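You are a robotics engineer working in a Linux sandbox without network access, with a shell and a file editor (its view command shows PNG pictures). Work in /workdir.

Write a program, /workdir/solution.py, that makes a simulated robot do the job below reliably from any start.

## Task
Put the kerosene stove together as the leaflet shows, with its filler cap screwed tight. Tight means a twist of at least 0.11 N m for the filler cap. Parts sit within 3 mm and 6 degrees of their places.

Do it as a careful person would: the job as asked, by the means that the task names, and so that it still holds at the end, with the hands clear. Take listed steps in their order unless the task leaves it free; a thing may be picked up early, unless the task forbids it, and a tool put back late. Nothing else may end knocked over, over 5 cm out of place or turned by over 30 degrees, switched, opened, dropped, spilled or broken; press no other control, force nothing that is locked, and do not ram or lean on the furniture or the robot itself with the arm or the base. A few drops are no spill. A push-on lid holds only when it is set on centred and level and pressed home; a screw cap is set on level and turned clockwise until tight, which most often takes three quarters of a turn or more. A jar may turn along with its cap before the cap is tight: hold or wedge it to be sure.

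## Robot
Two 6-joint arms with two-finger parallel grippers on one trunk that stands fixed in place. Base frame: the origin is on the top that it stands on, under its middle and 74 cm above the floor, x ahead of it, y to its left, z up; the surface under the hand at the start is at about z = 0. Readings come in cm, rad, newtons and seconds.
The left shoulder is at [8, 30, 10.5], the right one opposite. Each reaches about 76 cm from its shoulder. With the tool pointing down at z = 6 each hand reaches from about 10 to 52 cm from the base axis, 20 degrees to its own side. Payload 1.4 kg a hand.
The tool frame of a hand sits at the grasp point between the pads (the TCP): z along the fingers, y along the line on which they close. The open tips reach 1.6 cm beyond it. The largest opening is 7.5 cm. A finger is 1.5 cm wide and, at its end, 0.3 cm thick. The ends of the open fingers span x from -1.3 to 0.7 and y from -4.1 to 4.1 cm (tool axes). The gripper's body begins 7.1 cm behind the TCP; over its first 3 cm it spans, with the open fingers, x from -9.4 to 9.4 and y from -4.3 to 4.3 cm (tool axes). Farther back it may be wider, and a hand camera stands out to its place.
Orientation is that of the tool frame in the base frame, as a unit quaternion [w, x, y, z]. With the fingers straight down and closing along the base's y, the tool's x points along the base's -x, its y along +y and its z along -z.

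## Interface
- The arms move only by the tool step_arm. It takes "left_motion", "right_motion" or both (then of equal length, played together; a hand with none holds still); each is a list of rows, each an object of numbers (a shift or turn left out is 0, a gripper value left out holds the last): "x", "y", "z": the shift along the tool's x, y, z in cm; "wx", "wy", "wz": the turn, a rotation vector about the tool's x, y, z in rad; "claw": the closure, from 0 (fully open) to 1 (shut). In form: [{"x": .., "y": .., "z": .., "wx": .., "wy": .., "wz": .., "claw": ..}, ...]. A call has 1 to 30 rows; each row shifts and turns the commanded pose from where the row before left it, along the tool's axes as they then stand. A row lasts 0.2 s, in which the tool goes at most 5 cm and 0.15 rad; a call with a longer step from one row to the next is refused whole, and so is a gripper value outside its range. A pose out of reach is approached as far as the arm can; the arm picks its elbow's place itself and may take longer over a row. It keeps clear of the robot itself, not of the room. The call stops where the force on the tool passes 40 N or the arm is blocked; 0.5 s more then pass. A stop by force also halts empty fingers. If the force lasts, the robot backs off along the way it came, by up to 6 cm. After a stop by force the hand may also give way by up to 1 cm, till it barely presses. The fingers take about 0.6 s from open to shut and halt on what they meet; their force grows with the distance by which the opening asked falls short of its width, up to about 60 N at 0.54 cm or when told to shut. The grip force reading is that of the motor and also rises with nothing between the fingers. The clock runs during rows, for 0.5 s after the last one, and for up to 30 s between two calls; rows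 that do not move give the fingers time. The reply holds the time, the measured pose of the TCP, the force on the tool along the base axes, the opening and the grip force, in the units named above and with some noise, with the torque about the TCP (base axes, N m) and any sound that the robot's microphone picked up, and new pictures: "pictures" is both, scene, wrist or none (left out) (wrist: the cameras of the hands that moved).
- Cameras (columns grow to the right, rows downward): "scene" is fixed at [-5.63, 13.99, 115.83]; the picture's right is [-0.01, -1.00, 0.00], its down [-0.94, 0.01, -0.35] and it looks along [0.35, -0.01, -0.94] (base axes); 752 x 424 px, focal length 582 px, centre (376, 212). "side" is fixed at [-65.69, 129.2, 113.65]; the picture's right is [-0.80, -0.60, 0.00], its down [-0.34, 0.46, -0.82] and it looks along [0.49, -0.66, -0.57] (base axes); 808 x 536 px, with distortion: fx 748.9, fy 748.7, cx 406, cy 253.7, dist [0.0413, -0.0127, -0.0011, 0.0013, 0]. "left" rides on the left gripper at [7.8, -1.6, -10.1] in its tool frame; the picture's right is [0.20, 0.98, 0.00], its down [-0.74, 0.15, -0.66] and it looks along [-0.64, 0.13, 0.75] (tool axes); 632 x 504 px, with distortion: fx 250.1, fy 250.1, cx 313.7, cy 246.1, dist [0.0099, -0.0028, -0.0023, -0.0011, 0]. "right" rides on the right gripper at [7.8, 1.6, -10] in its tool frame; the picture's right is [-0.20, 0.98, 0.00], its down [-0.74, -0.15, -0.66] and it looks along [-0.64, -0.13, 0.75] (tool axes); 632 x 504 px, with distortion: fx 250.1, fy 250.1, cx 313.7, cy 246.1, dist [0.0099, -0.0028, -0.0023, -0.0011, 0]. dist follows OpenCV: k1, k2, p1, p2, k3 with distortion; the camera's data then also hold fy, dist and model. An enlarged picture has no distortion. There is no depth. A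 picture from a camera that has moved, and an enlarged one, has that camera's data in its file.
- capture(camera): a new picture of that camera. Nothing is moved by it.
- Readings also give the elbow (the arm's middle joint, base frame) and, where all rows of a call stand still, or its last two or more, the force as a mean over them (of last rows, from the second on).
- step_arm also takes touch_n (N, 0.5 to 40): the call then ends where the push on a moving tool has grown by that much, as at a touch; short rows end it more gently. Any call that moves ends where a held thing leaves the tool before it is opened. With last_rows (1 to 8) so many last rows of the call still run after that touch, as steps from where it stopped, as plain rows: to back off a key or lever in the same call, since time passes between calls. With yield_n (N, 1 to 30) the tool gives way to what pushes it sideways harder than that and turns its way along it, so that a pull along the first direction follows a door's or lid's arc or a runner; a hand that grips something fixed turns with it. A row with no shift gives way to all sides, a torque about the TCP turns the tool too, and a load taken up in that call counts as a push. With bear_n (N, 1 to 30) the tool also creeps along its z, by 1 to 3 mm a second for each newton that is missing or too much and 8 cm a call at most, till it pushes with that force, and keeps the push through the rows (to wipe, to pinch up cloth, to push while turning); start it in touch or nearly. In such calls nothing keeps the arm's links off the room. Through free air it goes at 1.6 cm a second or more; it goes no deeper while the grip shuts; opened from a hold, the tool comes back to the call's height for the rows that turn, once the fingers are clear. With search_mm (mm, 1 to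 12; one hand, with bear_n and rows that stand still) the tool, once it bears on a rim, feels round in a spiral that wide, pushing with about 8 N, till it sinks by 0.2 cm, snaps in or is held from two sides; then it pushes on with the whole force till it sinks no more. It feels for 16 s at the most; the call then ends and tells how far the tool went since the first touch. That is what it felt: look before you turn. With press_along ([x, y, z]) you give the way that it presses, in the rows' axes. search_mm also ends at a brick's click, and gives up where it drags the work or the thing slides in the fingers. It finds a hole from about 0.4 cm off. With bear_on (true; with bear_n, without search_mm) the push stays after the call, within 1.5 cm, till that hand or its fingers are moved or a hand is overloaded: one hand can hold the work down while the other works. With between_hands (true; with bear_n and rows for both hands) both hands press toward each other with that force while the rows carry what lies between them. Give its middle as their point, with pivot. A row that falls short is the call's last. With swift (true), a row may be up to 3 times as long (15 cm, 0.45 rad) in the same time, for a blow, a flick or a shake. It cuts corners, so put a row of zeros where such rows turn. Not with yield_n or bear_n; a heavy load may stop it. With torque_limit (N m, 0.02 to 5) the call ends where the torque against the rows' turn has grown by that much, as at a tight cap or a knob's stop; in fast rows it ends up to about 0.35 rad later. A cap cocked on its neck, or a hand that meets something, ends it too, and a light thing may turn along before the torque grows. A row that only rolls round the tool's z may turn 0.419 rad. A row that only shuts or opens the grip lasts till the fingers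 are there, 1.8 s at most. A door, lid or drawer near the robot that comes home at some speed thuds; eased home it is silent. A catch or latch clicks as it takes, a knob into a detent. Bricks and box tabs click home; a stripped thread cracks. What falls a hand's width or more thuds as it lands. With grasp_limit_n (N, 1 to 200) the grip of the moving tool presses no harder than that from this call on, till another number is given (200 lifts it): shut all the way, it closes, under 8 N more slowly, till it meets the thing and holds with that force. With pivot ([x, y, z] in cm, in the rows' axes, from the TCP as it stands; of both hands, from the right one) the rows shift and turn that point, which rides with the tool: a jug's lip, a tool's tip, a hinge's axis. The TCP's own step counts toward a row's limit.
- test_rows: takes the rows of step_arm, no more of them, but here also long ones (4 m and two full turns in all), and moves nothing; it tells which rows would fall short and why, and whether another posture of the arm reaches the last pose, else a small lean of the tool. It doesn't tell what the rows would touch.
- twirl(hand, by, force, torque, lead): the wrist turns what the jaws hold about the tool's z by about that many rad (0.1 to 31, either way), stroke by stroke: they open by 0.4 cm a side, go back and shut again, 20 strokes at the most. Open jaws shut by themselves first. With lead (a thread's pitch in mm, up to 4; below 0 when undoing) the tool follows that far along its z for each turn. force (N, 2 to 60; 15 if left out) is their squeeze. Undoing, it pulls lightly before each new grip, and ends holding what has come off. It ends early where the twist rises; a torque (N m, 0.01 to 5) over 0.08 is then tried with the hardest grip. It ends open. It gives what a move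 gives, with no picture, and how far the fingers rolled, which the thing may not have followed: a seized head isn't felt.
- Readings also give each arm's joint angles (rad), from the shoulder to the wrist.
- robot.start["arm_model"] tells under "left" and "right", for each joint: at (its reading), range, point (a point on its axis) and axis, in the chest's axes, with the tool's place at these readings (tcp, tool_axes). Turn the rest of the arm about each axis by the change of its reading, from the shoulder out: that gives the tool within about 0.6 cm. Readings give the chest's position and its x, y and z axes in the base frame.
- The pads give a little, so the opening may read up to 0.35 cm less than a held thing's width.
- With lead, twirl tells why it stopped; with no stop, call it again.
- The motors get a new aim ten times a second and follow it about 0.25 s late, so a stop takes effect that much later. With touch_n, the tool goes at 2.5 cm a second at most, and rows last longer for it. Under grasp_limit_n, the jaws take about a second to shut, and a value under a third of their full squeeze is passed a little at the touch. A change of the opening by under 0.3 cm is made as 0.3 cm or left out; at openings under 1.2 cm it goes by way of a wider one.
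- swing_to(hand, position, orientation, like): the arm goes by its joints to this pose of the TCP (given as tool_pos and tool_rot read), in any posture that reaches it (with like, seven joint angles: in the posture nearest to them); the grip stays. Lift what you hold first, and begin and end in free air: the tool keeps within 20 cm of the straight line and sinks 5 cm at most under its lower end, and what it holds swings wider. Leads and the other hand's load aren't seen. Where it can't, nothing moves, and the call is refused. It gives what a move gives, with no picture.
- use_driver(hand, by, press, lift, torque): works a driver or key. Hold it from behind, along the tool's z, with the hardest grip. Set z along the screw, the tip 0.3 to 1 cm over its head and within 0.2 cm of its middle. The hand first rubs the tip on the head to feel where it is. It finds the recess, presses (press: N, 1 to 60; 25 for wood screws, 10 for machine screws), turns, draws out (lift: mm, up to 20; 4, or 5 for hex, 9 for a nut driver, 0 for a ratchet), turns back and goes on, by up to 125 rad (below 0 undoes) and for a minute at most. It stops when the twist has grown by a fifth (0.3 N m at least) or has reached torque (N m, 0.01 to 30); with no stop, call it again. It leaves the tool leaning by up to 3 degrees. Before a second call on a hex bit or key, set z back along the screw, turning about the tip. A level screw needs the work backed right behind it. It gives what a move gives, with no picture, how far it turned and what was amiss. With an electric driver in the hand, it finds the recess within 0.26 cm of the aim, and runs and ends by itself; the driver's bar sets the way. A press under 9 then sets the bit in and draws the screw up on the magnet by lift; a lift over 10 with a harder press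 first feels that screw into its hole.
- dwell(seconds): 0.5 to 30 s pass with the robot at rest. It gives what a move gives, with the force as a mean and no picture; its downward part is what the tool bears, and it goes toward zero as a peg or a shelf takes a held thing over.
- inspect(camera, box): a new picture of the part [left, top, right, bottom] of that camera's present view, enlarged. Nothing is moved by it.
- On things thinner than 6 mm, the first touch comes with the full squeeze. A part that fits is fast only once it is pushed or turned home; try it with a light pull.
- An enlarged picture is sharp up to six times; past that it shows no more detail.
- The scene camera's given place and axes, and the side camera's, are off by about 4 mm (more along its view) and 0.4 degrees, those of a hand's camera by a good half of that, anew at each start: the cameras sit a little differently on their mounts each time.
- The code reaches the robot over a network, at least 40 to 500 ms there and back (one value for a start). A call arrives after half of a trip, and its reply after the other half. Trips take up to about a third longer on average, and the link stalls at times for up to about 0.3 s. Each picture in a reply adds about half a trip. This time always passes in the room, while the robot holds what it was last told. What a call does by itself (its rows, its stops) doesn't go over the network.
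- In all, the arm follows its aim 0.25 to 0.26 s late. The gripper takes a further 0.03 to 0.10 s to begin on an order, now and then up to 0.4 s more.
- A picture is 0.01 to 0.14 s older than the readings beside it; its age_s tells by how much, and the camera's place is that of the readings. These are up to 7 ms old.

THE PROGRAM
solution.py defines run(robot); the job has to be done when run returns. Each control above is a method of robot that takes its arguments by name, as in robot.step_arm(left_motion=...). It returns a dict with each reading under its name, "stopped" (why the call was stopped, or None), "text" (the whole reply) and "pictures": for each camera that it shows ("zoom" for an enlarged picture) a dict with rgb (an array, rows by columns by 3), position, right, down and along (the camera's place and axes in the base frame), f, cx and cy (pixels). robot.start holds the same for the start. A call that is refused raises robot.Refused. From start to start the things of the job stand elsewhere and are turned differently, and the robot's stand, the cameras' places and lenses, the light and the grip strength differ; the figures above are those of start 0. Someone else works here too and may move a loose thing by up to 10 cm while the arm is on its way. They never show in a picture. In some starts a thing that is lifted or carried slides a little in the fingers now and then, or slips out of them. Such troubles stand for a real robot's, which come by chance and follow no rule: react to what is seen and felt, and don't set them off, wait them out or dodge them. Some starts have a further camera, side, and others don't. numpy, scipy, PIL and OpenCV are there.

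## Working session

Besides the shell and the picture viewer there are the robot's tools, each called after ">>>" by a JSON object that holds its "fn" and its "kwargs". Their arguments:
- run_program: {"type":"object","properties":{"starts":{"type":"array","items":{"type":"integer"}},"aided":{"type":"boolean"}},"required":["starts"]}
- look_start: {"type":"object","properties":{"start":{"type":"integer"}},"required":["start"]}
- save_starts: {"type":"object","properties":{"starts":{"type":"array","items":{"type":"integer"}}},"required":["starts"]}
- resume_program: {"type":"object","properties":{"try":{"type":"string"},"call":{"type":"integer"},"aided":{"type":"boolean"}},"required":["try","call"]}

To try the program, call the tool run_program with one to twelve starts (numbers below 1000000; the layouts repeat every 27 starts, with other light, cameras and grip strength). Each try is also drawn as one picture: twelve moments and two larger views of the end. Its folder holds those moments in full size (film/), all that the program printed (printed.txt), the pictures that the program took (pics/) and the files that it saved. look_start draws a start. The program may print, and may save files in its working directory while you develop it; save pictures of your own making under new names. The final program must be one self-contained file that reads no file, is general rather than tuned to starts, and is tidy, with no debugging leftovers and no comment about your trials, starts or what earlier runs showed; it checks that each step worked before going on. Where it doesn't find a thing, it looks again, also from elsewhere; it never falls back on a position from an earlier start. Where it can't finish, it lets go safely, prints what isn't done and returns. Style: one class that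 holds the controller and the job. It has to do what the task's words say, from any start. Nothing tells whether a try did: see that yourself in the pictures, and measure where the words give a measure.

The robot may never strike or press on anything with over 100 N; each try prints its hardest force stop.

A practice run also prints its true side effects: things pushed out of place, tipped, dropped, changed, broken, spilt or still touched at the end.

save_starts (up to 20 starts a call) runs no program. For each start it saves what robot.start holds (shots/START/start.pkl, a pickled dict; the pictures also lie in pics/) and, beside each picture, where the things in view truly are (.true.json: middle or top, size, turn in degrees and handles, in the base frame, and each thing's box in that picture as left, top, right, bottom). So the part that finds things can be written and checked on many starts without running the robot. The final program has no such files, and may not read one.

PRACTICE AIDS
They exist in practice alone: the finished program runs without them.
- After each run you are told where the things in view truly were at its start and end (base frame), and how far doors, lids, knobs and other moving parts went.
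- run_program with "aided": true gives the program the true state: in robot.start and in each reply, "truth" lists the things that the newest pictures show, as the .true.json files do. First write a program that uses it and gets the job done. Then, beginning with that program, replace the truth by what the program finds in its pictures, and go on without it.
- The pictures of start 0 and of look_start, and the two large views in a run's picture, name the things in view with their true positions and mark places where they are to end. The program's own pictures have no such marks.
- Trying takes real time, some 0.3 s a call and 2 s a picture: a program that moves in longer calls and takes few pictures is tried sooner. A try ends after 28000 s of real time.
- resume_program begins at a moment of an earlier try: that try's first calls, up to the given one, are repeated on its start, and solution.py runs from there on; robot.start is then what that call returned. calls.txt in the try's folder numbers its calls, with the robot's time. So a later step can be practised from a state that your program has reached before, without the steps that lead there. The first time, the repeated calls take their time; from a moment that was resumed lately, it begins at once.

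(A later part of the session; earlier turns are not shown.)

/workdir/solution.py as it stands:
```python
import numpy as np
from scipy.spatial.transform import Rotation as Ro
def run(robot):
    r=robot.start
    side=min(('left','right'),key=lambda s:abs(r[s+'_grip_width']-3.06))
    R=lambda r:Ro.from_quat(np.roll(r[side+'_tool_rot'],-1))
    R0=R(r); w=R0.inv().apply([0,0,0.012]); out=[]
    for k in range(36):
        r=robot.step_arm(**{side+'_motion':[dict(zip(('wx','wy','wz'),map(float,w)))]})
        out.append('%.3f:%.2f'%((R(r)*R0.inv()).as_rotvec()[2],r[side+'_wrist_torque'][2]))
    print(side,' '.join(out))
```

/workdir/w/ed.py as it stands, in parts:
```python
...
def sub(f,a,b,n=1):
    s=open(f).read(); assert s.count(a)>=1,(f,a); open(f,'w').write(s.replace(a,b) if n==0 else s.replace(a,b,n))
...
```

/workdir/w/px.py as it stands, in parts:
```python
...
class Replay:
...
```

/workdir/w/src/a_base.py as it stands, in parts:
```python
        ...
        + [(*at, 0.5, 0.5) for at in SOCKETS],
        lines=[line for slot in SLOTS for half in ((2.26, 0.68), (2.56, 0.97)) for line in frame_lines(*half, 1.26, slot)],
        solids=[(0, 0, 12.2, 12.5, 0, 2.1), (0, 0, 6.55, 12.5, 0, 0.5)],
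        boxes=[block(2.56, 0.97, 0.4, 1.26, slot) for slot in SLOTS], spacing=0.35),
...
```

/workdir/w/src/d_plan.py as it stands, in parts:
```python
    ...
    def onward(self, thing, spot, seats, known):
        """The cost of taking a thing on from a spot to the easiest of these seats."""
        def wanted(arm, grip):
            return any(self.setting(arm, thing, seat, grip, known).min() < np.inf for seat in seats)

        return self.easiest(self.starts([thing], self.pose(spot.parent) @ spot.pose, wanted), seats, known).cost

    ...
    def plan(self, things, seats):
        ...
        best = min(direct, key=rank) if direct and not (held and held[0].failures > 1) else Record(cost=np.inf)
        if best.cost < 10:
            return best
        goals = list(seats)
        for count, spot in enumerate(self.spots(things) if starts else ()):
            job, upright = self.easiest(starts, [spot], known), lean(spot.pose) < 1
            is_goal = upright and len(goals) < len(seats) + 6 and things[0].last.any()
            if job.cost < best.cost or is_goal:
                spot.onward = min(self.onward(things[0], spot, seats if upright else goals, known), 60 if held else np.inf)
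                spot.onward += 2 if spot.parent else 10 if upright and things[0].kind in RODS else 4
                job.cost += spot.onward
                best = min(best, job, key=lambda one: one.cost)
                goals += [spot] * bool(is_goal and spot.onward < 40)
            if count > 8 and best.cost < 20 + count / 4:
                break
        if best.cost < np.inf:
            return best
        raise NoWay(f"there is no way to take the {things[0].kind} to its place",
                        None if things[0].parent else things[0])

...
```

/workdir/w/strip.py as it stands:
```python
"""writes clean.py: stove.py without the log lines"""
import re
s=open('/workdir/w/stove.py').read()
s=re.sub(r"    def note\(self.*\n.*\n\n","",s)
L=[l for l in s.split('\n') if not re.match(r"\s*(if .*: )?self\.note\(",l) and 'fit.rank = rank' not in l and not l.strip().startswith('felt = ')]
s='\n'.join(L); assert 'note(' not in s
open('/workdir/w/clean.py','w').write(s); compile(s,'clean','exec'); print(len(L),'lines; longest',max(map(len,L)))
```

```bash
cd /workdir/w && python3 - <<'EOF'
from ed import *
sub(A,'(2.56, 0.97)) for line in frame_lines','(2.56, 0.97))\n               for line in frame_lines')
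sub(D,'''                spot.onward = min(self.onward(things[0], spot, seats if upright else goals, known), 60 if held else np.inf)''',
'''                onward = self.onward(things[0], spot, seats if upright else goals, known)
                spot.onward = min(onward, 60 if held else np.inf)''')
sub(D,'''its place",
                        None if''','''its place",
                    None if''')
EOF
python3 build.py; python3 strip.py; python3 lint.py | tail -4; cat > t97.py <<'EOF'
import sys,numpy as np,clean
from px import *
run=sys.argv[1]; r=Replay(run)
try: clean.run(r)
except End as e: print('END',e)
print(run,r.n,len(r.L))
EOF
sed -n '/class Replay/,$p' px.py | head -30; (python3 t97.py 026_start73 > /tmp/a1.txt 2>&1 &); python3 t97.py 026_start78; sleep 8; cat /tmp/a1.txt; sed -n '1,60p;113,250p' src/d_plan.py | grep -v "self.note("
```

```text
2315 lines; longest 120
undefined set()
unread attrs set()
2315 lines; >120: 0 >130: 0 max 120
[(2300, 'print("Not in place: " + ", ".join(undone) if undone else "The stove is put together.")'), (2308, 'print(f"Stopped, as {trouble}.")')]
class Replay:
    class Refused(Exception): pass
    def __init__(s,run,stop=None):
        s.run=run; s.L=calls(run); s.n=0; s.start=fill(run,0,s.L[0][2]); s.stop=stop
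    def __getattr__(s,name):
        def f(**k):
            if name=='swing_to' and s.n+1<len(s.L) and s.L[s.n+1][0]!=name: raise s.Refused('replayed')
            s.n+=1
            if s.n>=len(s.L) or s.n==s.stop or s.L[s.n][0]!=name: raise End(s.n,name)
            return fill(s.run,s.n,s.L[s.n][2])
        return f
The stove is put together.
026_start78 528 529
The stove is put together.
026_start73 552 553

    # ------------------------------------------------------------ planning

    def clearance(self, balls, ignored=(), table=-0.2):
        """For each row of balls, how far it keeps from the table and from the things on it; 3 at most."""
        flat = balls.reshape(-1, 4)
        gaps = np.minimum(flat[:, 2] - flat[:, 3] - table, 3)
        for thing in self.solid_things():
            if thing not in ignored:
                pose = self.pose(thing)
                hull = apply(pose, thing.shape.hull)
                near = np.flatnonzero(flat[:, 2] - flat[:, 3] < hull[:, 2].max() + 3)
                for axis in (0, 1):
                    beyond = abs(flat[near, axis] - (hull[:, axis].max() + hull[:, axis].min()) / 2) - flat[near, 3]
                    near = near[beyond < np.ptp(hull[:, axis]) / 2 + 3]
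                if len(near):
                    distance = distance_to(thing.shape, apply(inverse(pose), flat[near, :3]))
                    gaps[near] = np.minimum(gaps[near], distance - flat[near, 3])
        return gaps.reshape(balls.shape[:-1]).min(-1)

    def gaps(self, arm, postures, in_hand, ignored):
        """For each true posture, how far an arm and what is in its hand keep from everything."""
        return np.minimum(self.clearance(arm_balls(self.pose(arm.foot), postures, in_hand), ignored),
                          body_gap(arm.stand, postures - self.offsets(arm), in_hand) - 0.85)

    def free_height(self, thing, pose):
        """How far a thing has to be lifted from a pose to be clear of all around it and free to go sideways."""
        ignored, balls = self.family(thing) + [arm.body for arm in self.arms], shape_balls(thing.shape, 2.0)
        aside = np.array([shift(z=-0.35)] + [shift(*polar(far, k * np.pi / 2)) for far in (1.7, 3.4) for k in range(4)])
        for height in np.arange(1.5, 16, 1.0):
            gaps = self.clearance(moved_balls(aside @ shift(z=height) @ pose, balls), ignored)
            if min(gaps[0], gaps[1:].reshape(2, 4).min(0).max()) > 0.9:
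                break
        return height

    def strain(self, arm, tools, heights, opening, ignored=()):
        """How awkward each tool pose is, also when raised by these heights; infinite where it cannot be had."""
        joints = np.array([self.posture(arm, shift(z=height) @ tools) for height in heights])
        room = joint_room(joints - self.offsets(arm)).min(0)
        fit = np.flatnonzero(room > 0.025)
        costs = np.full(len(tools), np.inf)
        if len(fit):
            joints = joints[:, fit]
            reach = wrist_reach(joints).min(0)
            gap = self.gaps(arm, joints, hand_balls(opening), [*ignored] + [other.body for other in self.arms]).min(0)
            cost = (0.04 / room[fit] + 0.6 * joints[0, :, 4] ** 2 + 0.3 / (joints[0, :, 2] - 0.3)
                    + 4 / np.maximum(reach - 4, 1) + 0.02 * reach + 2.5 * np.exp(-np.maximum(gap, 0) / 0.3)
                    + 8 * ((room[fit] < 0.06) | (gap < 0.08) | (reach < 7)))
            cost += sum(3 * np.exp(-length(joints[0] - shunned) ** 2 / 0.3) for shunned in arm.shunned)
            costs[fit] = np.where((gap > -0.15) & (reach > 6), cost, np.inf)
        return costs

    def blindness(self, arm, tools, point, ignored):
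        """For each tool pose, whether a point is hidden from the hand's camera or beyond its picture."""
        cameras = tools @ self.pose(arm.camera, arm.hand)
        eyes, ahead = cameras[:, :3, 3], apply(inverse(cameras), point[None])[:, 0]
        hidden = ahead[:, 1] < -0.9 * ahead[:, 2]
        for thing in self.solid_things():
            if thing not in ignored and thing.kind != "arm" and length(self.pose(thing)[:2, 3] - point[:2]) < 25:
                local = inverse(self.pose(thing))
        return known[arm, seat, grip]

    def rise(self, thing, pose, grip):
        """How far the hand has to be raised from a grip for the fingers to be well above a thing at a pose."""
        return (thing.shape.height - grip.pose[2, 3] if lean(pose) < 1 else thing.shape.radius + 1.5) + 3.5

    def starts(self, things, pose=None, wanted=lambda arm, grip: True):
        """The wanted ways to get hold of one of the things, where it is or at a given pose, with their costs."""
        for arm in self.arms:
            if arm.held and pose is None:
                yaws = np.arange(0, 6.28, SYMMETRY.get(arm.held.kind, np.radians(15)))
                grip = Record(**{**vars(arm.grip), "pose": self.pose(arm.hand, arm.held), "yaws": yaws})
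                return [Record(arm=arm, thing=arm.held, grip=grip, costs=np.where(yaws > 0, np.inf, 0)[None])]
        starts = []
        for thing in things:
            at = self.pose(thing) if pose is None else pose
            fallen = lean(at) > 0.2 or (pose is None and thing.last.any())
            lift = self.free_height(thing, at)
            for arm, grip in product(self.arms, GRIPS[thing.kind] + RESCUE_GRIPS.get(thing.kind, []) * bool(fallen)):
                if wanted(arm, grip):
                    tools = (at @ turn(2, grip.yaws) @ grip.pose @ grip.skews[:, None]).reshape(-1, 4, 4)
                    costs = self.handling(arm, thing, at, lift, grip, tools, grip.opening).reshape(grip.costs.shape)
                    starts.append(Record(arm=arm, thing=thing, grip=grip, costs=costs + grip.costs))
        return [start for start in starts if start.costs.min() < np.inf]

    def pairing(self, start, seat, known):
        """The easiest job that leads from a start to a seat."""
        arm, thing, grip = start.arm, start.thing, start.grip
        turns = grip.yaws - grip.yaws[:, None]
        costs = start.costs[..., None] + self.setting(arm, thing, seat, grip, known) + 0.7 * self.is_parked(arm)
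        if thing.kind in SYMMETRY:
            costs[:, np.cos(2 * np.pi * turns / SYMMETRY[thing.kind]) < 0.999] = np.inf
        skew, i, j = np.unravel_index(costs.argmin(), costs.shape)
        return Record(cost=costs.min() + seat.onward, arm=arm, thing=thing, seat=seat, grip=grip, skew=grip.skews[skew],
                      hold=turn(2, grip.yaws[i]) @ grip.pose, target=seat.pose @ turn(2, turns[i, j]))

    def easiest(self, starts, seats, known):
        return min([Record(cost=np.inf)] + [self.pairing(start, seat, known) for start, seat in product(starts, seats)],
                   key=lambda job: job.cost)

    def onward(self, thing, spot, seats, known):
        """The cost of taking a thing on from a spot to the easiest of these seats."""
        def wanted(arm, grip):
            return any(self.setting(arm, thing, seat, grip, known).min() < np.inf for seat in seats)

        return self.easiest(self.starts([thing], self.pose(spot.parent) @ spot.pose, wanted), seats, known).cost

    def spots(self, things):
        """Seats where one of the things can be put down for a new grip: the rack first, then the free table."""
        thing = things[0]
        yield from self.free_holes(thing)
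        room = self.free_room(things if len(things) == 1 else ())[::10, ::10]
        room = room - thing.shape.radius - 0.5 * thing.shape.height * thing.last.any()
        places = MAP_PLACES[::10, ::10][room > 2]
        reaches = np.array([abs(length(places - arm.stand[:2, 3]) - 30) for arm in self.arms])
        awkward = 0.5 * reaches.max(0) + 0.5 * reaches.min(0) - np.minimum(room[room > 2], 7)
        for _ in range(min(len(places), 30)):
            place = places[awkward.argmin()]
            awkward += 8 * np.exp(-length(places - place) ** 2 / 40)
            for yaw in np.arange(0, SYMMETRY.get(thing.kind, 0.1) - 0.01, np.pi / 3):
                yield make_seat(None, planar(*place, yaw))
            for yaw in np.arange(8) * np.pi / 4 if thing.kind in LYING and thing.last.any() else ():
                yield make_seat(None, planar(*place, yaw, 0.2) @ LYING[thing.kind])

    def plan(self, things, seats):
        """The next job that brings one of the things to one of the seats, or else to a spot on the way there.

        Things and seats are paired so that all goes easily, and the seats at the far side are filled first.
        """
        def rank(job):
            foot, middle = job.arm.stand[:2, 3], self.pose(job.seat.parent)
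            depth = length((middle @ job.seat.pose)[:2, 3] - foot) - length(middle[:2, 3] - foot)
            return job.cost - 0.15 * depth + 0.06 * length(self.pose(job.thing)[:2, 3] - foot)

        held = [arm.held for arm in self.arms if arm.held]
        things = held or sorted(things, key=lambda thing: not thing.last.any())
        starts, known = self.starts(things), {}
        jobs = [[self.easiest([start for start in starts if start.thing is thing], [seat], known) for seat in seats]
                for thing in things]
        pairs = zip(*linear_sum_assignment([[min(job.cost, 20) for job in row] for row in jobs]))
        direct = [jobs[i][j] for i, j in pairs if jobs[i][j].cost < np.inf]
        best = min(direct, key=rank) if direct and not (held and held[0].failures > 1) else Record(cost=np.inf)
        if best.cost < 10:
            return best
        goals = list(seats)
        for count, spot in enumerate(self.spots(things) if starts else ()):
            job, upright = self.easiest(starts, [spot], known), lean(spot.pose) < 1
            is_goal = upright and len(goals) < len(seats) + 6 and things[0].last.any()
            if job.cost < best.cost or is_goal:
                onward = self.onward(things[0], spot, seats if upright else goals, known)
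                spot.onward = min(onward, 60 if held else np.inf)
                spot.onward += 2 if spot.parent else 10 if upright and things[0].kind in RODS else 4
                job.cost += spot.onward
                best = min(best, job, key=lambda one: one.cost)
                goals += [spot] * bool(is_goal and spot.onward < 40)
            if count > 8 and best.cost < 20 + count / 4:
                break
        if best.cost < np.inf:
            return best
        raise NoWay(f"there is no way to take the {things[0].kind} to its place",
                    None if things[0].parent else things[0])

    def is_parked(self, arm):
        return abs(arm.joints - PARKED[arm.side]).max() < 0.1

    def in_hand(self, arm, opening):
        """Balls in tool axes that cover a hand and what it holds."""
        held = [moved_balls(self.pose(arm.held, arm.hand), shape_balls(arm.held.shape))] if arm.held else []
        return np.vstack([hand_balls(opening), *held])

    def route(self, arm, goal, opening):
        """Postures, as true joint angles, by which the arm gets to a goal posture without touching anything."""
        if np.isnan(goal).any():
            raise NoWay(f"a place is out of the {arm.side} arm's reach")
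        stand, ends = self.pose(arm.foot), np.array([self.true_joints(arm), goal])
        in_hand, ignored = self.in_hand(arm, opening), [arm.body, arm.held]
        random = np.random.default_rng(len(arm.shunned))
        end_gaps = self.gaps(arm, ends, in_hand, ignored)

        def is_clear(postures, margin):
            away = length(tool_pose(stand, postures)[:, None, :3, 3] - tool_pose(stand, ends)[:, :3, 3])
            needed = np.minimum((end_gaps - 0.3 + margin * away / 18).min(1), margin)
            return (self.gaps(arm, postures, in_hand, ignored) > needed) & (wrist_reach(postures) > 5)

        def escape(posture):
            """Short steps up and out of a tight place."""
            for stride in np.geomspace(0.035, 0.15, 12):
                tried = np.clip(posture + random.normal(0, stride, (40, 6)), JOINT_LOW + 0.1, JOINT_HIGH - 0.1)
                merit = (np.minimum(self.gaps(arm, tried, in_hand, ignored), 2) + 0.3 * tool_pose(stand, tried)[:, 2, 3]
                         + 0.5 * np.minimum(wrist_reach(tried), 9))
                posture = tried[merit.argmax()]
                yield posture

        usual = [raised(stand, end, height) for end in ends for height in (2, 4, 7, 11, 15, 20, 26)]
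        usual += [np.r_[end[0], TUCKED[1:4], other[4:]] for end in ends for other in ends]
        between = ends[0] + random.random((60, 1)) * (ends[1] - ends[0]) + random.normal(0, 0.3, (60, 6))
        more = np.clip(between - (0, 0.3, 0.2, 0, 0, 0), JOINT_LOW + 0.12, JOINT_HIGH - 0.12)
        for margin in (1.8, 1.8, 1.3, 0.9):
```

```bash
cd /workdir && cp w/clean.py solution.py && cp solution.py w/final_v1.py && rm -rf w/src_v1 && cp -r w/src w/src_v1 && python3 -c "import ast;ast.parse(open('solution.py').read())" && grep -c "" solution.py
```

```text
2314
```

>>> {"fn": "run_program", "kwargs": {"starts": [100,101,102,103,104,105,106,107,108,109,110,111], "aided": false}}

```text
start 100: the program ran to its end; ended at 1259 s after 795 calls; force stops 0; side effects: stove rest0 on the floor; picture: runs/029_start100/film.png
truly, at the start (base frame, cm): stove tank middle [33.1, 3.9, 5.2], turned -46.0 degrees; wick tube middle [14.6, -3.0, 4.0], turned -127.0 degrees; wick tube middle [12.5, -5.9, 4.0], turned -127.0 degrees; wick tube middle [10.4, -8.8, 4.0], turned -127.0 degrees; wick tube middle [8.2, -11.7, 4.0], turned -127.0 degrees; wick tube middle [18.2, -5.6, 4.0], turned -127.0 degrees; wick tube middle [16.0, -8.5, 4.0], turned -127.0 degrees; wick tube middle [13.9, -11.4, 4.0], turned -127.0 degrees; wick tube middle [11.8, -14.3, 4.0], turned -127.0 degrees; draught drum middle [24.9, -21.8, 3.9], turned 53.0 degrees; wide burner sleeve middle [-1.4, -15.6, 4.9], turned 139.0 degrees; narrow burner sleeve middle [16.1, 25.4, 5.7], turned 88.0 degrees; flame spreader middle [2.9, 13.3, 1.5], turned 107.0 degrees; stove leg middle [43.9, 33.4, 8.3], turned -134.0 degrees; stove leg middle [41.1, 30.5, 8.3], turned -135.0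 degrees; stove leg middle [38.2, 27.7, 8.3], turned -135.0 degrees
truly, at the end (base frame, cm): stove tank middle [33.1, 3.9, 5.2], turned -46.0 degrees; wick tube middle [37.0, 2.2, 9.4], turned -74.0 degrees; wick tube middle [37.1, 5.5, 9.4], turned -11.0 degrees; wick tube middle [29.1, 5.6, 9.4], turned -74.0 degrees; wick tube middle [34.7, 0.0, 9.4], turned -74.0 degrees; wick tube middle [34.7, 7.8, 9.4], turned -91.0 degrees; wick tube middle [31.4, 0.0, 9.4], turned -109.0 degrees; wick tube middle [31.4, 7.9, 9.4], turned -107.0 degrees; wick tube middle [29.0, 2.3, 9.4], turned -108.0 degrees; draught drum middle [33.1, 3.9, 12.7], turned 82.0 degrees; wide burner sleeve middle [33.1, 3.9, 13.7], turned -148.0 degrees; narrow burner sleeve middle [33.1, 4.0, 14.5], turned 58.0 degrees; flame spreader middle [33.1, 3.9, 20.8], turned 33.0 degrees; stove leg middle [23.4, 6.6, 13.7], turned 179.0 degrees; stove leg middle [40.3, 10.9, 13.7], turned -166.0 degrees; stove leg middle [35.5, -5.9, 13.7], turned -165.0 degrees
Stopped, as the support is nowhere to be seen.
Not in place: support

start 101: the program ran to its end; ended at 1128 s after 631 calls; force stops 0; side effects: none; picture: runs/029_start101/film.png
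truly, at the start (base frame, cm): stove tank middle [44.6, 15.6, 5.2], turned -1.0 degrees; wick tube middle [26.2, -4.3, 4.0], turned -106.0 degrees; wick tube middle [25.2, -7.7, 4.0], turned -106.0 degrees; wick tube middle [24.2, -11.2, 4.0], turned -106.0 degrees; wick tube middle [23.2, -14.6, 4.0], turned -106.0 degrees; wick tube middle [30.5, -5.5, 4.0], turned -106.0 degrees; wick tube middle [29.4, -9.0, 4.0], turned -106.0 degrees; wick tube middle [28.4, -12.4, 4.0], turned -106.0 degrees; wick tube middle [27.4, -15.9, 4.0], turned -106.0 degrees; draught drum middle [44.0, -7.2, 3.9], turned -80.0 degrees; wide burner sleeve middle [38.4, -28.7, 4.9], turned -153.0 degrees; narrow burner sleeve middle [1.4, -14.3, 5.7], turned -46.0 degrees; flame spreader middle [7.3, 10.3, 1.5], turned -9.0 degrees; stove leg middle [24.2, 46.3, 8.3], turned -104.0 degrees; stove leg middle [23.2, 42.4, 8.3], turned -104.0 degrees; stove leg middle [22.2, 38.5, 8.3], turned -104.0 degrees
truly, at the end (base frame, cm): stove tank middle [44.4, 15.4, 5.2], turned -1.0 degrees; wick tube middle [46.0, 19.4, 9.4], turned -60.0 degrees; wick tube middle [42.6, 11.4, 9.4], turned -76.0 degrees; wick tube middle [45.9, 11.4, 9.4], turned -77.0 degrees; wick tube middle [48.3, 13.7, 9.4], turned -30.0 degrees; wick tube middle [40.4, 17.1, 9.4], turned -58.0 degrees; wick tube middle [40.3, 13.8, 9.4], turned -60.0 degrees; wick tube middle [42.8, 19.4, 9.4], turned -76.0 degrees; wick tube middle [48.3, 17.0, 9.4], turned -28.0 degrees; draught drum middle [44.4, 15.4, 12.7], turned -65.0 degrees; wide burner sleeve middle [44.5, 15.3, 13.7], turned -20.0 degrees; narrow burner sleeve middle [44.5, 15.4, 14.5], turned 60.0 degrees; flame spreader middle [44.5, 15.4, 20.8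], turned 22.0 degrees; stove leg middle [53.0, 10.3, 13.7], turned -131.0 degrees; stove leg middle [44.5, 25.4, 13.7], turned 179.0 degrees; stove leg middle [35.7, 10.5, 13.7], turned -132.0 degrees
The stove is put together.

start 102: the program ran to its end; ended at 789 s after 488 calls; force stops 0; side effects: none; picture: runs/029_start102/film.png
truly, at the start (base frame, cm): stove tank middle [29.9, 25.9, 5.2], turned -97.0 degrees; wick tube middle [12.3, -3.2, 4.0], turned -67.0 degrees; wick tube middle [13.7, -6.5, 4.0], turned -67.0 degrees; wick tube middle [15.1, -9.8, 4.0], turned -67.0 degrees; wick tube middle [16.5, -13.2, 4.0], turned -67.0 degrees; wick tube middle [16.4, -1.5, 4.0], turned -67.0 degrees; wick tube middle [17.8, -4.8, 4.0], turned -67.0 degrees; wick tube middle [19.1, -8.1, 4.0], turned -67.0 degrees; wick tube middle [20.5, -11.5, 4.0], turned -67.0 degrees; draught drum middle [35.7, 0.6, 3.9], turned -86.0 degrees; wide burner sleeve middle [37.0, -18.6, 4.9], turned -123.0 degrees; narrow burner sleeve middle [0.1, 10.1, 5.7], turned -2.0 degrees; flame spreader middle [0.7, -12.7, 1.5], turned -170.0 degrees; stove leg middle [13.2, 57.7, 8.3], turned -94.0 degrees; stove leg middle [13.0, 53.7, 8.3], turned -94.0 degrees; stove leg middle [12.7, 49.7, 8.3], turned -94.0 degrees
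truly, at the end (base frame, cm): stove tank middle [29.8, 25.9, 5.2], turned -97.0 degrees; wick tube middle [31.9, 29.6, 9.4], turned 42.0 degrees; wick tube middle [30.9, 21.8, 9.4], turned -55.0 degrees; wick tube middle [33.5, 23.8, 9.4], turned -22.0 degrees; wick tube middle [26.0, 28.0, 9.4], turned -22.0 degrees; wick tube middle [27.6, 22.1, 9.4], turned -20.0 degrees; wick tube middle [28.6, 30.0, 9.4], turned -7.0 degrees; wick tube middle [34.0, 27.0, 9.4], turned 9.0 degrees; wick tube middle [25.6, 24.7, 9.4], turned 8.0 degrees; draught drum middle [29.9, 26.0, 12.7], turned -63.0 degrees; wide burner sleeve middle [29.7, 26.0, 13.7], turned -88.0 degrees; narrow burner sleeve middle [29.9, 26.0, 14.5], turned 127.0 degrees; flame spreader middle [30.0, 25.9, 20.8], turned -42.0 degrees; stove leg middle [39.8, 24.8, 13.7], turned -140.0 degrees; stove leg middle [25.8, 35.1, 13.7], turned -156.0 degrees; stove leg middle [23.8, 17.9, 13.7], turned 174.0 degrees
The stove is put together.

start 103: the program ran to its end; ended at 1154 s after 555 calls; force stops 0; side effects: none; picture: runs/029_start103/film.png
truly, at the start (base frame, cm): stove tank middle [38.2, -12.7, 5.2], turned -82.0 degrees; wick tube middle [25.5, -35.1, 4.0], turned -82.0 degrees; wick tube middle [26.0, -38.6, 4.0], turned -82.0 degrees; wick tube middle [26.5, -42.2, 4.0], turned -82.0 degrees; wick tube middle [27.0, -45.8, 4.0], turned -82.0 degrees; wick tube middle [29.9, -34.5, 4.0], turned -82.0 degrees; wick tube middle [30.4, -38.1, 4.0], turned -82.0 degrees; wick tube middle [30.9, -41.6, 4.0], turned -82.0 degrees; wick tube middle [31.4, -45.2, 4.0], turned -82.0 degrees; draught drum middle [45.2, -40.5, 3.9], turned -80.0 degrees; wide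 burner sleeve middle [45.1, -65.4, 4.9], turned -61.0 degrees; narrow burner sleeve middle [16.4, -47.9, 5.7], turned -129.0 degrees; flame spreader middle [13.0, -7.2, 1.5], turned 98.0 degrees; stove leg middle [21.3, 14.1, 8.3], turned -81.0 degrees; stove leg middle [22.0, 10.2, 8.3], turned -81.0 degrees; stove leg middle [22.6, 6.2, 8.3], turned -81.0 degrees
truly, at the end (base frame, cm): stove tank middle [38.2, -12.7, 5.2], turned -82.0 degrees; wick tube middle [37.1, -16.8, 9.4], turned 8.0 degrees; wick tube middle [40.3, -16.4, 9.4], turned -22.0 degrees; wick tube middle [36.0, -9.0, 9.4], turned 8.0 degrees; wick tube middle [39.3, -8.6, 9.4], turned 56.0 degrees; wick tube middle [41.9, -10.5, 9.4], turned -51.0 degrees; wick tube middle [42.3, -13.7, 9.4], turned -83.0 degrees; wick tube middle [34.0, -11.7, 9.4], turned 54.0 degrees; wick tube middle [34.5, -14.9, 9.4], turned -6.0 degrees; draught drum middle [38.3, -12.6, 12.7], turned -42.0 degrees; wide burner sleeve middle [38.2, -12.6, 13.7], turned 6.0 degrees; narrow burner sleeve middle [38.3, -12.7, 14.5], turned -59.0 degrees; flame spreader middle [38.3, -12.7, 20.8], turned 30.0 degrees; stove leg middle [32.0, -4.8, 13.7], turned -109.0 degrees; stove leg middle [34.4, -21.9, 13.7], turned -127.0 degrees; stove leg middle [48.1, -11.2, 13.7], turned -112.0 degrees
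The stove is put together.

start 104: the program ran to its end; ended at 864 s after 488 calls; force stops 0; side effects: none; picture: runs/029_start104/film.png
truly, at the start (base frame, cm): stove tank middle [43.3, 16.7, 5.2], turned -138.0 degrees; wick tube middle [22.4, 2.6, 4.0], turned -140.0 degrees; wick tube middle [19.6, 0.3, 4.0], turned -140.0 degrees; wick tube middle [16.8, -2.0, 4.0], turned -140.0 degrees; wick tube middle [14.1, -4.3, 4.0], turned -140.0 degrees; wick tube middle [25.2, -0.8, 4.0], turned -140.0 degrees; wick tube middle [22.4, -3.1, 4.0], turned -140.0 degrees; wick tube middle [19.7, -5.4, 4.0], turned -140.0 degrees; wick tube middle [16.9, -7.7, 4.0], turned -140.0 degrees; draught drum middle [34.5, -8.4, 3.9], turned -132.0 degrees; wide burner sleeve middle [21.5, -23.4, 4.9], turned 71.0 degrees; narrow burner sleeve middle [59.1, 2.4, 5.7], turned -118.0 degrees; flame spreader middle [18.3, 11.7, 1.5], turned 58.0 degrees; stove leg middle [43.5, 46.3, 8.3], turned -138.0 degrees; stove leg middle [40.5, 43.6, 8.3], turned -138.0 degrees; stove leg middle [37.5, 41.0, 8.3], turned -138.0 degrees
truly, at the end (base frame, cm): stove tank middle [43.3, 16.7, 5.2], turned -138.0 degrees; wick tube middle [44.7, 12.8, 9.4], turned -156.0 degrees; wick tube middle [47.2, 14.9, 9.4], turned -109.0 degrees; wick tube middle [45.0, 20.6, 9.4], turned -92.0 degrees; wick tube middle [41.8, 20.8, 9.4], turned -62.0 degrees; wick tube middle [41.3, 12.8, 9.4], turned -91.0 degrees; wick tube middle [47.3, 18.2, 9.4], turned -77.0 degrees; wick tube middle [39.3, 18.6, 9.4], turned -94.0 degrees; wick tube middle [39.2, 15.4, 9.4], turned -92.0 degrees; draught drum middle [43.3, 16.7, 12.7], turned -107.0 degrees; wide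 burner sleeve middle [43.4, 16.7, 13.7], turned 129.0 degrees; narrow burner sleeve middle [43.3, 16.7, 14.5], turned -136.0 degrees; flame spreader middle [43.4, 16.7, 20.8], turned 115.0 degrees; stove leg middle [49.9, 9.3, 13.7], turned 180.0 degrees; stove leg middle [46.4, 26.3, 13.7], turned -163.0 degrees; stove leg middle [33.4, 14.6, 13.7], turned -167.0 degrees
The stove is put together.

start 105: the program ran to its end; ended at 961 s after 523 calls; force stops 0; side effects: none; picture: runs/029_start105/film.png
truly, at the start (base frame, cm): stove tank middle [38.7, -6.6, 5.2], turned -88.0 degrees; wick tube middle [20.0, -31.4, 4.0], turned -89.0 degrees; wick tube middle [20.0, -35.0, 4.0], turned -89.0 degrees; wick tube middle [20.1, -38.6, 4.0], turned -89.0 degrees; wick tube middle [20.1, -42.2, 4.0], turned -89.0 degrees; wick tube middle [24.4, -31.4, 4.0], turned -89.0 degrees; wick tube middle [24.4, -35.0, 4.0], turned -89.0 degrees; wick tube middle [24.5, -38.6, 4.0], turned -89.0 degrees; wick tube middle [24.5, -42.2, 4.0], turned -89.0 degrees; draught drum middle [45.5, -28.5, 3.9], turned -90.0 degrees; wide burner sleeve middle [43.7, -49.7, 4.9], turned -7.0 degrees; narrow burner sleeve middle [16.4, -22.5, 5.7], turned -8.0 degrees; flame spreader middle [14.8, -5.0, 1.5], turned -49.0 degrees; stove leg middle [16.4, 12.8, 8.3], turned -114.0 degrees; stove leg middle [14.7, 9.1, 8.3], turned -114.0 degrees; stove leg middle [13.1, 5.5, 8.3], turned -114.0 degrees
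truly, at the end (base frame, cm): stove tank middle [38.7, -6.6, 5.2], turned -88.0 degrees; wick tube middle [42.7, -8.2, 9.4], turned -149.0 degrees; wick tube middle [34.8, -8.5, 9.4], turned -88.0 degrees; wick tube middle [34.6, -5.1, 9.4], turned -59.0 degrees; wick tube middle [40.1, -2.6, 9.4], turned -26.0 degrees; wick tube middle [37.2, -10.7, 9.4], turned -103.0 degrees; wick tube middle [40.4, -10.6, 9.4], turned -74.0 degrees; wick tube middle [36.8, -2.7, 9.4], turned -61.0 degrees; wick tube middle [42.5, -4.8, 9.4], turned -58.0 degrees; draught drum middle [38.7, -6.6, 12.7], turned -57.0 degrees; wide burner sleeve middle [38.7, -6.5, 13.7], turned 53.0 degrees; narrow burner sleeve middle [38.7, -6.5, 14.5], turned -50.0 degrees; flame spreader middle [38.7, -6.5, 20.8], turned -107.0 degrees; stove leg middle [34.0, -15.4, 13.7], turned -164.0 degrees; stove leg middle [48.7, -6.2, 13.7], turned -148.0 degrees; stove leg middle [33.4, 1.9, 13.7], turned -133.0 degrees
The stove is put together.

start 106: the program ran to its end; ended at 785 s after 484 calls; force stops 0; side effects: none; picture: runs/029_start106/film.png
truly, at the start (base frame, cm): stove tank middle [34.7, 4.7, 5.2], turned -97.0 degrees; wick tube middle [27.6, -12.5, 4.0], turned -87.0 degrees; wick tube middle [27.8, -16.1, 4.0], turned -87.0 degrees; wick tube middle [27.9, -19.7, 4.0], turned -87.0 degrees; wick tube middle [28.1, -23.3, 4.0], turned -87.0 degrees; wick tube middle [32.0, -12.3, 4.0], turned -87.0 degrees; wick tube middle [32.2, -15.9, 4.0], turned -87.0 degrees; wick tube middle [32.3, -19.5, 4.0], turned -87.0 degrees; wick tube middle [32.5, -23.1, 4.0], turned -87.0 degrees; draught drum middle [46.5, -19.6, 3.9], turned -77.0 degrees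; wide burner sleeve middle [51.9, -43.1, 4.9], turned -143.0 degrees; narrow burner sleeve middle [24.2, -36.5, 5.7], turned -23.0 degrees; flame spreader middle [9.3, -10.0, 1.5], turned -87.0 degrees; stove leg middle [19.6, 38.0, 8.3], turned -80.0 degrees; stove leg middle [20.3, 34.0, 8.3], turned -80.0 degrees; stove leg middle [21.0, 30.1, 8.3], turned -80.0 degrees
truly, at the end (base frame, cm): stove tank middle [34.7, 4.7, 5.2], turned -97.0 degrees; wick tube middle [38.4, 2.6, 9.4], turned -68.0 degrees; wick tube middle [30.5, 3.5, 9.4], turned -99.0 degrees; wick tube middle [33.6, 8.8, 9.4], turned -20.0 degrees; wick tube middle [38.8, 5.8, 9.4], turned -38.0 degrees; wick tube middle [35.9, 0.6, 9.4], turned -99.0 degrees; wick tube middle [30.9, 6.7, 9.4], turned -51.0 degrees; wick tube middle [36.8, 8.4, 9.4], turned -53.0 degrees; wick tube middle [32.6, 0.9, 9.4], turned -52.0 degrees; draught drum middle [34.7, 4.8, 12.7], turned -39.0 degrees; wide burner sleeve middle [34.8, 4.7, 13.7], turned -92.0 degrees; narrow burner sleeve middle [34.7, 4.8, 14.5], turned 91.0 degrees; flame spreader middle [34.8, 4.9, 20.8], turned -65.0 degrees; stove leg middle [44.7, 3.5, 13.7], turned -144.0 degrees; stove leg middle [28.8, -3.3, 13.7], turned -126.0 degrees; stove leg middle [30.8, 13.9, 13.7], turned -83.0 degrees
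The stove is put together.

start 107: the program ran to its end; ended at 1144 s after 579 calls; force stops 0; side effects: none; picture: runs/029_start107/film.png
truly, at the start (base frame, cm): stove tank middle [36.5, 15.4, 5.2], turned -92.0 degrees; wick tube middle [26.1, -6.5, 4.0], turned -98.0 degrees; wick tube middle [25.6, -10.0, 4.0], turned -98.0 degrees; wick tube middle [25.1, -13.6, 4.0], turned -98.0 degrees; wick tube middle [24.6, -17.2, 4.0], turned -98.0 degrees; wick tube middle [30.5, -7.1, 4.0], turned -98.0 degrees; wick tube middle [30.0, -10.6, 4.0], turned -98.0 degrees; wick tube middle [29.5, -14.2, 4.0], turned -98.0 degrees; wick tube middle [29.0, -17.8, 4.0], turned -98.0 degrees; draught drum middle [43.5, -8.9, 3.9], turned 3.0 degrees; wide burner sleeve middle [47.6, -30.2, 4.9], turned 142.0 degrees; narrow burner sleeve middle [15.4, 4.1, 5.7], turned -49.0 degrees; flame spreader middle [10.1, -14.8, 1.5], turned -174.0 degrees; stove leg middle [19.6, 46.7, 8.3], turned -79.0 degrees; stove leg middle [20.4, 42.7, 8.3], turned -79.0 degrees; stove leg middle [21.1, 38.8, 8.3], turned -79.0 degrees
truly, at the end (base frame, cm): stove tank middle [36.5, 15.4, 5.2], turned -92.0 degrees; wick tube middle [32.5, 13.9, 9.4], turned -62.0 degrees; wick tube middle [34.9, 19.4, 9.4], turned -13.0 degrees; wick tube middle [38.0, 11.5, 9.4], turned -78.0 degrees; wick tube middle [34.7, 11.5, 9.4], turned -62.0 degrees; wick tube middle [40.4, 13.7, 9.4], turned -62.0 degrees; wick tube middle [38.2, 19.3, 9.4], turned -46.0 degrees; wick tube middle [40.5, 16.9, 9.4], turned 1.0 degrees; wick tube middle [32.5, 17.2, 9.4], turned -64.0 degrees; draught drum middle [36.6, 15.3, 12.7], turned 16.0 degrees; wide burner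 sleeve middle [36.5, 15.5, 13.7], turned -153.0 degrees; narrow burner sleeve middle [36.5, 15.5, 14.5], turned -6.0 degrees; flame spreader middle [36.5, 15.4, 20.8], turned -101.0 degrees; stove leg middle [31.3, 6.9, 13.7], turned 165.0 degrees; stove leg middle [46.6, 15.1, 13.7], turned -153.0 degrees; stove leg middle [31.8, 24.2, 13.7], turned -152.0 degrees
The stove is put together.

start 108: the program ran to its end; ended at 968 s after 523 calls; force stops 0; side effects: none; picture: runs/029_start108/film.png
truly, at the start (base frame, cm): stove tank middle [35.1, 16.1, 5.2], turned -97.0 degrees; wick tube middle [28.8, -7.3, 4.0], turned -88.0 degrees; wick tube middle [28.9, -10.9, 4.0], turned -88.0 degrees; wick tube middle [29.1, -14.5, 4.0], turned -88.0 degrees; wick tube middle [29.2, -18.1, 4.0], turned -88.0 degrees; wick tube middle [33.2, -7.1, 4.0], turned -88.0 degrees; wick tube middle [33.3, -10.7, 4.0], turned -88.0 degrees; wick tube middle [33.4, -14.3, 4.0], turned -88.0 degrees; wick tube middle [33.6, -17.9, 4.0], turned -88.0 degrees; draught drum middle [47.6, -9.3, 3.9], turned -84.0 degrees; wide burner sleeve middle [41.6, -31.3, 4.9], turned 95.0 degrees; narrow burner sleeve middle [8.7, 6.6, 5.7], turned 82.0 degrees; flame spreader middle [11.9, -5.7, 1.5], turned 69.0 degrees; stove leg middle [18.1, 44.5, 8.3], turned -66.0 degrees; stove leg middle [19.7, 40.8, 8.3], turned -66.0 degrees; stove leg middle [21.4, 37.2, 8.3], turned -66.0 degrees
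truly, at the end (base frame, cm): stove tank middle [35.1, 16.1, 5.2], turned -97.0 degrees; wick tube middle [38.8, 14.0, 9.4], turned -55.0 degrees; wick tube middle [37.2, 19.8, 9.4], turned -51.0 degrees; wick tube middle [30.9, 15.0, 9.4], turned -65.0 degrees; wick tube middle [32.9, 12.4, 9.4], turned -52.0 degrees; wick tube middle [36.2, 11.9, 9.4], turned -99.0 degrees; wick tube middle [33.9, 20.2, 9.4], turned -37.0 degrees; wick tube middle [39.2, 17.2, 9.4], turned -3.0 degrees; wick tube middle [31.4, 18.2, 9.4], turned -51.0 degrees; draught drum middle [35.2, 16.0, 12.7], turned -61.0 degrees; wide burner sleeve middle [35.0, 16.0, 13.7], turned 151.0 degrees; narrow burner sleeve middle [35.0, 16.1, 14.5], turned 120.0 degrees; flame spreader middle [35.1, 16.1, 20.8], turned 120.0 degrees; stove leg middle [31.2, 25.3, 13.7], turned -112.0 degrees; stove leg middle [29.0, 8.1, 13.7], turned -95.0 degrees; stove leg middle [45.0, 14.9, 13.7], turned -143.0 degrees
The stove is put together.

start 109: the program ran to its end; ended at 873 s after 546 calls; force stops 0; side effects: none; picture: runs/029_start109/film.png
truly, at the start (base frame, cm): stove tank middle [37.6, 25.7, 5.2], turned -89.0 degrees; wick tube middle [26.7, 5.3, 4.0], turned -107.0 degrees; wick tube middle [25.6, 1.8, 4.0], turned -107.0 degrees; wick tube middle [24.6, -1.6, 4.0], turned -107.0 degrees; wick tube middle [23.5, -5.0, 4.0], turned -107.0 degrees; wick tube middle [30.9, 4.0, 4.0], turned -107.0 degrees; wick tube middle [29.8, 0.5, 4.0], turned -107.0 degrees; wick tube middle [28.8, -2.9, 4.0], turned -107.0 degrees; wick tube middle [27.7, -6.4, 4.0], turned -107.0 degrees; draught drum middle [43.3, 0.1, 3.9], turned -85.0 degrees; wide burner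 sleeve middle [49.5, -20.6, 4.9], turned 101.0 degrees; narrow burner sleeve middle [15.9, 16.7, 5.7], turned -82.0 degrees; flame spreader middle [12.7, 3.9, 1.5], turned -70.0 degrees; stove leg middle [12.1, 49.8, 8.3], turned -53.0 degrees; stove leg middle [14.5, 46.6, 8.3], turned -53.0 degrees; stove leg middle [16.8, 43.4, 8.3], turned -53.0 degrees
truly, at the end (base frame, cm): stove tank middle [37.6, 25.7, 5.2], turned -88.0 degrees; wick tube middle [36.1, 21.8, 9.4], turned -45.0 degrees; wick tube middle [39.4, 21.9, 9.4], turned -62.0 degrees; wick tube middle [33.6, 23.9, 9.4], turned -25.0 degrees; wick tube middle [35.8, 29.7, 9.4], turned -30.0 degrees; wick tube middle [41.5, 27.5, 9.4], turned -42.0 degrees; wick tube middle [41.6, 24.2, 9.4], turned -90.0 degrees; wick tube middle [39.1, 29.7, 9.4], turned -44.0 degrees; wick tube middle [33.6, 27.3, 9.4], turned -58.0 degrees; draught drum middle [37.8, 25.7, 12.7], turned -53.0 degrees; wide burner sleeve middle [37.7, 25.7, 13.7], turned -170.0 degrees; narrow burner sleeve middle [37.7, 25.7, 14.5], turned -7.0 degrees; flame spreader middle [37.8, 25.7, 20.8], turned 6.0 degrees; stove leg middle [47.6, 26.0, 13.7], turned -117.0 degrees; stove leg middle [32.8, 16.9, 13.7], turned -104.0 degrees; stove leg middle [32.4, 34.3, 13.7], turned -72.0 degrees
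The stove is put together.

start 110: the program ran to its end; ended at 992 s after 519 calls; force stops 0; side effects: none; picture: runs/029_start110/film.png
truly, at the start (base frame, cm): stove tank middle [36.0, -24.4, 5.2], turned -95.0 degrees; wick tube middle [26.5, -47.2, 4.0], turned -94.0 degrees; wick tube middle [26.2, -50.8, 4.0], turned -94.0 degrees; wick tube middle [26.0, -54.4, 4.0], turned -94.0 degrees; wick tube middle [25.8, -57.9, 4.0], turned -94.0 degrees; wick tube middle [30.8, -47.4, 4.0], turned -94.0 degrees; wick tube middle [30.6, -51.0, 4.0], turned -94.0 degrees; wick tube middle [30.4, -54.6, 4.0], turned -94.0 degrees; wick tube middle [30.2, -58.2, 4.0], turned -94.0 degrees; draught drum middle [50.2, -49.1, 3.9], turned 173.0 degrees; wide burner sleeve middle [20.8, -70.9, 4.9], turned 159.0 degrees; narrow burner sleeve middle [34.7, -75.7, 5.7], turned -46.0 degrees; flame spreader middle [9.5, -48.0, 1.5], turned -44.0 degrees; stove leg middle [21.7, 5.4, 8.3], turned -87.0 degrees; stove leg middle [21.9, 1.4, 8.3], turned -87.0 degrees; stove leg middle [22.1, -2.6, 8.3], turned -87.0 degrees
truly, at the end (base frame, cm): stove tank middle [36.0, -24.4, 5.2], turned -95.0 degrees; wick tube middle [34.7, -20.3, 9.4], turned -50.0 degrees; wick tube middle [37.2, -28.4, 9.4], turned -20.0 degrees; wick tube middle [37.9, -20.5, 9.4], turned 42.0 degrees; wick tube middle [31.9, -25.7, 9.4], turned -35.0 degrees; wick tube middle [34.0, -28.2, 9.4], turned -65.0 degrees; wick tube middle [39.7, -26.3, 9.4], turned -50.0 degrees; wick tube middle [40.0, -23.1, 9.4], turned 9.0 degrees; wick tube middle [32.1, -22.4, 9.4], turned -20.0 degrees; draught drum middle [36.1, -24.4, 12.7], turned -146.0 degrees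; wide burner sleeve middle [36.1, -24.4, 13.7], turned -117.0 degrees; narrow burner sleeve middle [36.1, -24.4, 14.5], turned 23.0 degrees; flame spreader middle [36.2, -24.3, 20.8], turned 87.0 degrees; stove leg middle [30.3, -32.6, 13.7], turned -157.0 degrees; stove leg middle [31.8, -15.3, 13.7], turned -127.0 degrees; stove leg middle [46.0, -25.2, 13.7], turned -91.0 degrees
The stove is put together.

start 111: the program ran to its end; ended at 952 s after 485 calls; force stops 0; side effects: none; picture: runs/029_start111/film.png
truly, at the start (base frame, cm): stove tank middle [40.9, 19.7, 5.2], turned -82.0 degrees; wick tube middle [22.7, -7.0, 4.0], turned -94.0 degrees; wick tube middle [22.4, -10.6, 4.0], turned -94.0 degrees; wick tube middle [22.2, -14.2, 4.0], turned -94.0 degrees; wick tube middle [21.9, -17.8, 4.0], turned -94.0 degrees; wick tube middle [27.1, -7.4, 4.0], turned -94.0 degrees; wick tube middle [26.8, -11.0, 4.0], turned -94.0 degrees; wick tube middle [26.6, -14.5, 4.0], turned -94.0 degrees; wick tube middle [26.3, -18.1, 4.0], turned -94.0 degrees; draught drum middle [42.6, -8.7, 3.9], turned -11.0 degrees; wide burner sleeve middle [27.6, -28.8, 4.9], turned 82.0 degrees; narrow burner sleeve middle [10.8, -3.8, 5.7], turned 166.0 degrees; flame spreader middle [21.4, 4.5, 1.5], turned -79.0 degrees; stove leg middle [23.0, 46.4, 8.3], turned -90.0 degrees; stove leg middle [23.0, 42.4, 8.3], turned -90.0 degrees; stove leg middle [23.0, 38.4, 8.3], turned -90.0 degrees
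truly, at the end (base frame, cm): stove tank middle [40.9, 19.8, 5.2], turned -82.0 degrees; wick tube middle [37.1, 17.6, 9.4], turned -68.0 degrees; wick tube middle [43.0, 16.1, 9.4], turned -69.0 degrees; wick tube middle [39.8, 15.6, 9.4], turned -36.0 degrees; wick tube middle [38.7, 23.4, 9.4], turned -21.0 degrees; wick tube middle [44.5, 21.9, 9.4], turned -5.0 degrees; wick tube middle [45.0, 18.7, 9.4], turned -37.0 degrees; wick tube middle [41.9, 23.9, 9.4], turned -36.0 degrees; wick tube middle [36.7, 20.9, 9.4], turned -52.0 degrees; draught drum middle [40.9, 19.7, 12.7], turned 12.0 degrees; wide burner sleeve middle [40.9, 19.7, 13.7], turned 117.0 degrees; narrow burner sleeve middle [40.9, 19.7, 14.5], turned -141.0 degrees; flame spreader middle [40.9, 19.6, 20.8], turned -42.0 degrees; stove leg middle [50.8, 21.2, 13.7], turned -158.0 degrees; stove leg middle [37.2, 10.5, 13.7], turned -158.0 degrees; stove leg middle [34.7, 27.6, 13.7], turned -127.0 degrees
The stove is put together.
```

```bash
cd /workdir/w; python3 ends.py 029; ls /workdir/runs/029_start100 /workdir/runs/029_start100/pics | head -120; cat /workdir/runs/029_start100/printed.txt; cmp /workdir/solution.py /workdir/w/final_v1.py && echo same
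```

```text
/workdir/runs/029_start100:
calls.txt
film
film.png
pics
printed.txt
solution.py

/workdir/runs/029_start100/pics:
000_left.json
000_left.png
000_right.json
000_right.png
000_scene.json
000_scene.png
000_side.json
000_side.png
007_scene.json
007_scene.png
008_zoom.json
008_zoom.png
009_zoom.json
009_zoom.png
010_zoom.json
010_zoom.png
011_zoom.json
011_zoom.png
012_zoom.json
012_zoom.png
013_zoom.json
013_zoom.png
014_zoom.json
014_zoom.png
015_zoom.json
015_zoom.png
016_zoom.json
016_zoom.png
019_left.json
019_left.png
021_left.json
021_left.png
024_left.json
024_left.png
030_right.json
030_right.png
032_right.json
032_right.png
035_right.json
035_right.png
040_left.json
040_left.png
043_left.json
043_left.png
050_left.json
050_left.png
052_zoom.json
052_zoom.png
063_left.json
063_left.png
077_left.json
077_left.png
086_left.json
086_left.png
096_left.json
096_left.png
110_left.json
110_left.png
114_left.json
114_left.png
116_left.json
116_left.png
123_left.json
123_left.png
125_zoom.json
125_zoom.png
135_left.json
135_left.png
137_left.json
137_left.png
139_left.json
139_left.png
146_left.json
146_left.png
148_zoom.json
148_zoom.png
162_left.json
162_left.png
165_left.json
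165_left.png
167_left.json
167_left.png
174_left.json
174_left.png
177_zoom.json
177_zoom.png
186_left.json
186_left.png
189_left.json
189_left.png
191_left.json
191_left.png
197_left.json
197_left.png
199_zoom.json
199_zoom.png
207_left.json
207_left.png
209_left.json
209_left.png
211_left.json
211_left.png
222_left.json
222_left.png
224_zoom.json
224_zoom.png
234_left.json
234_left.png
236_left.json
236_left.png
238_left.json
Stopped, as the support is nowhere to be seen.
Not in place: support
same
```

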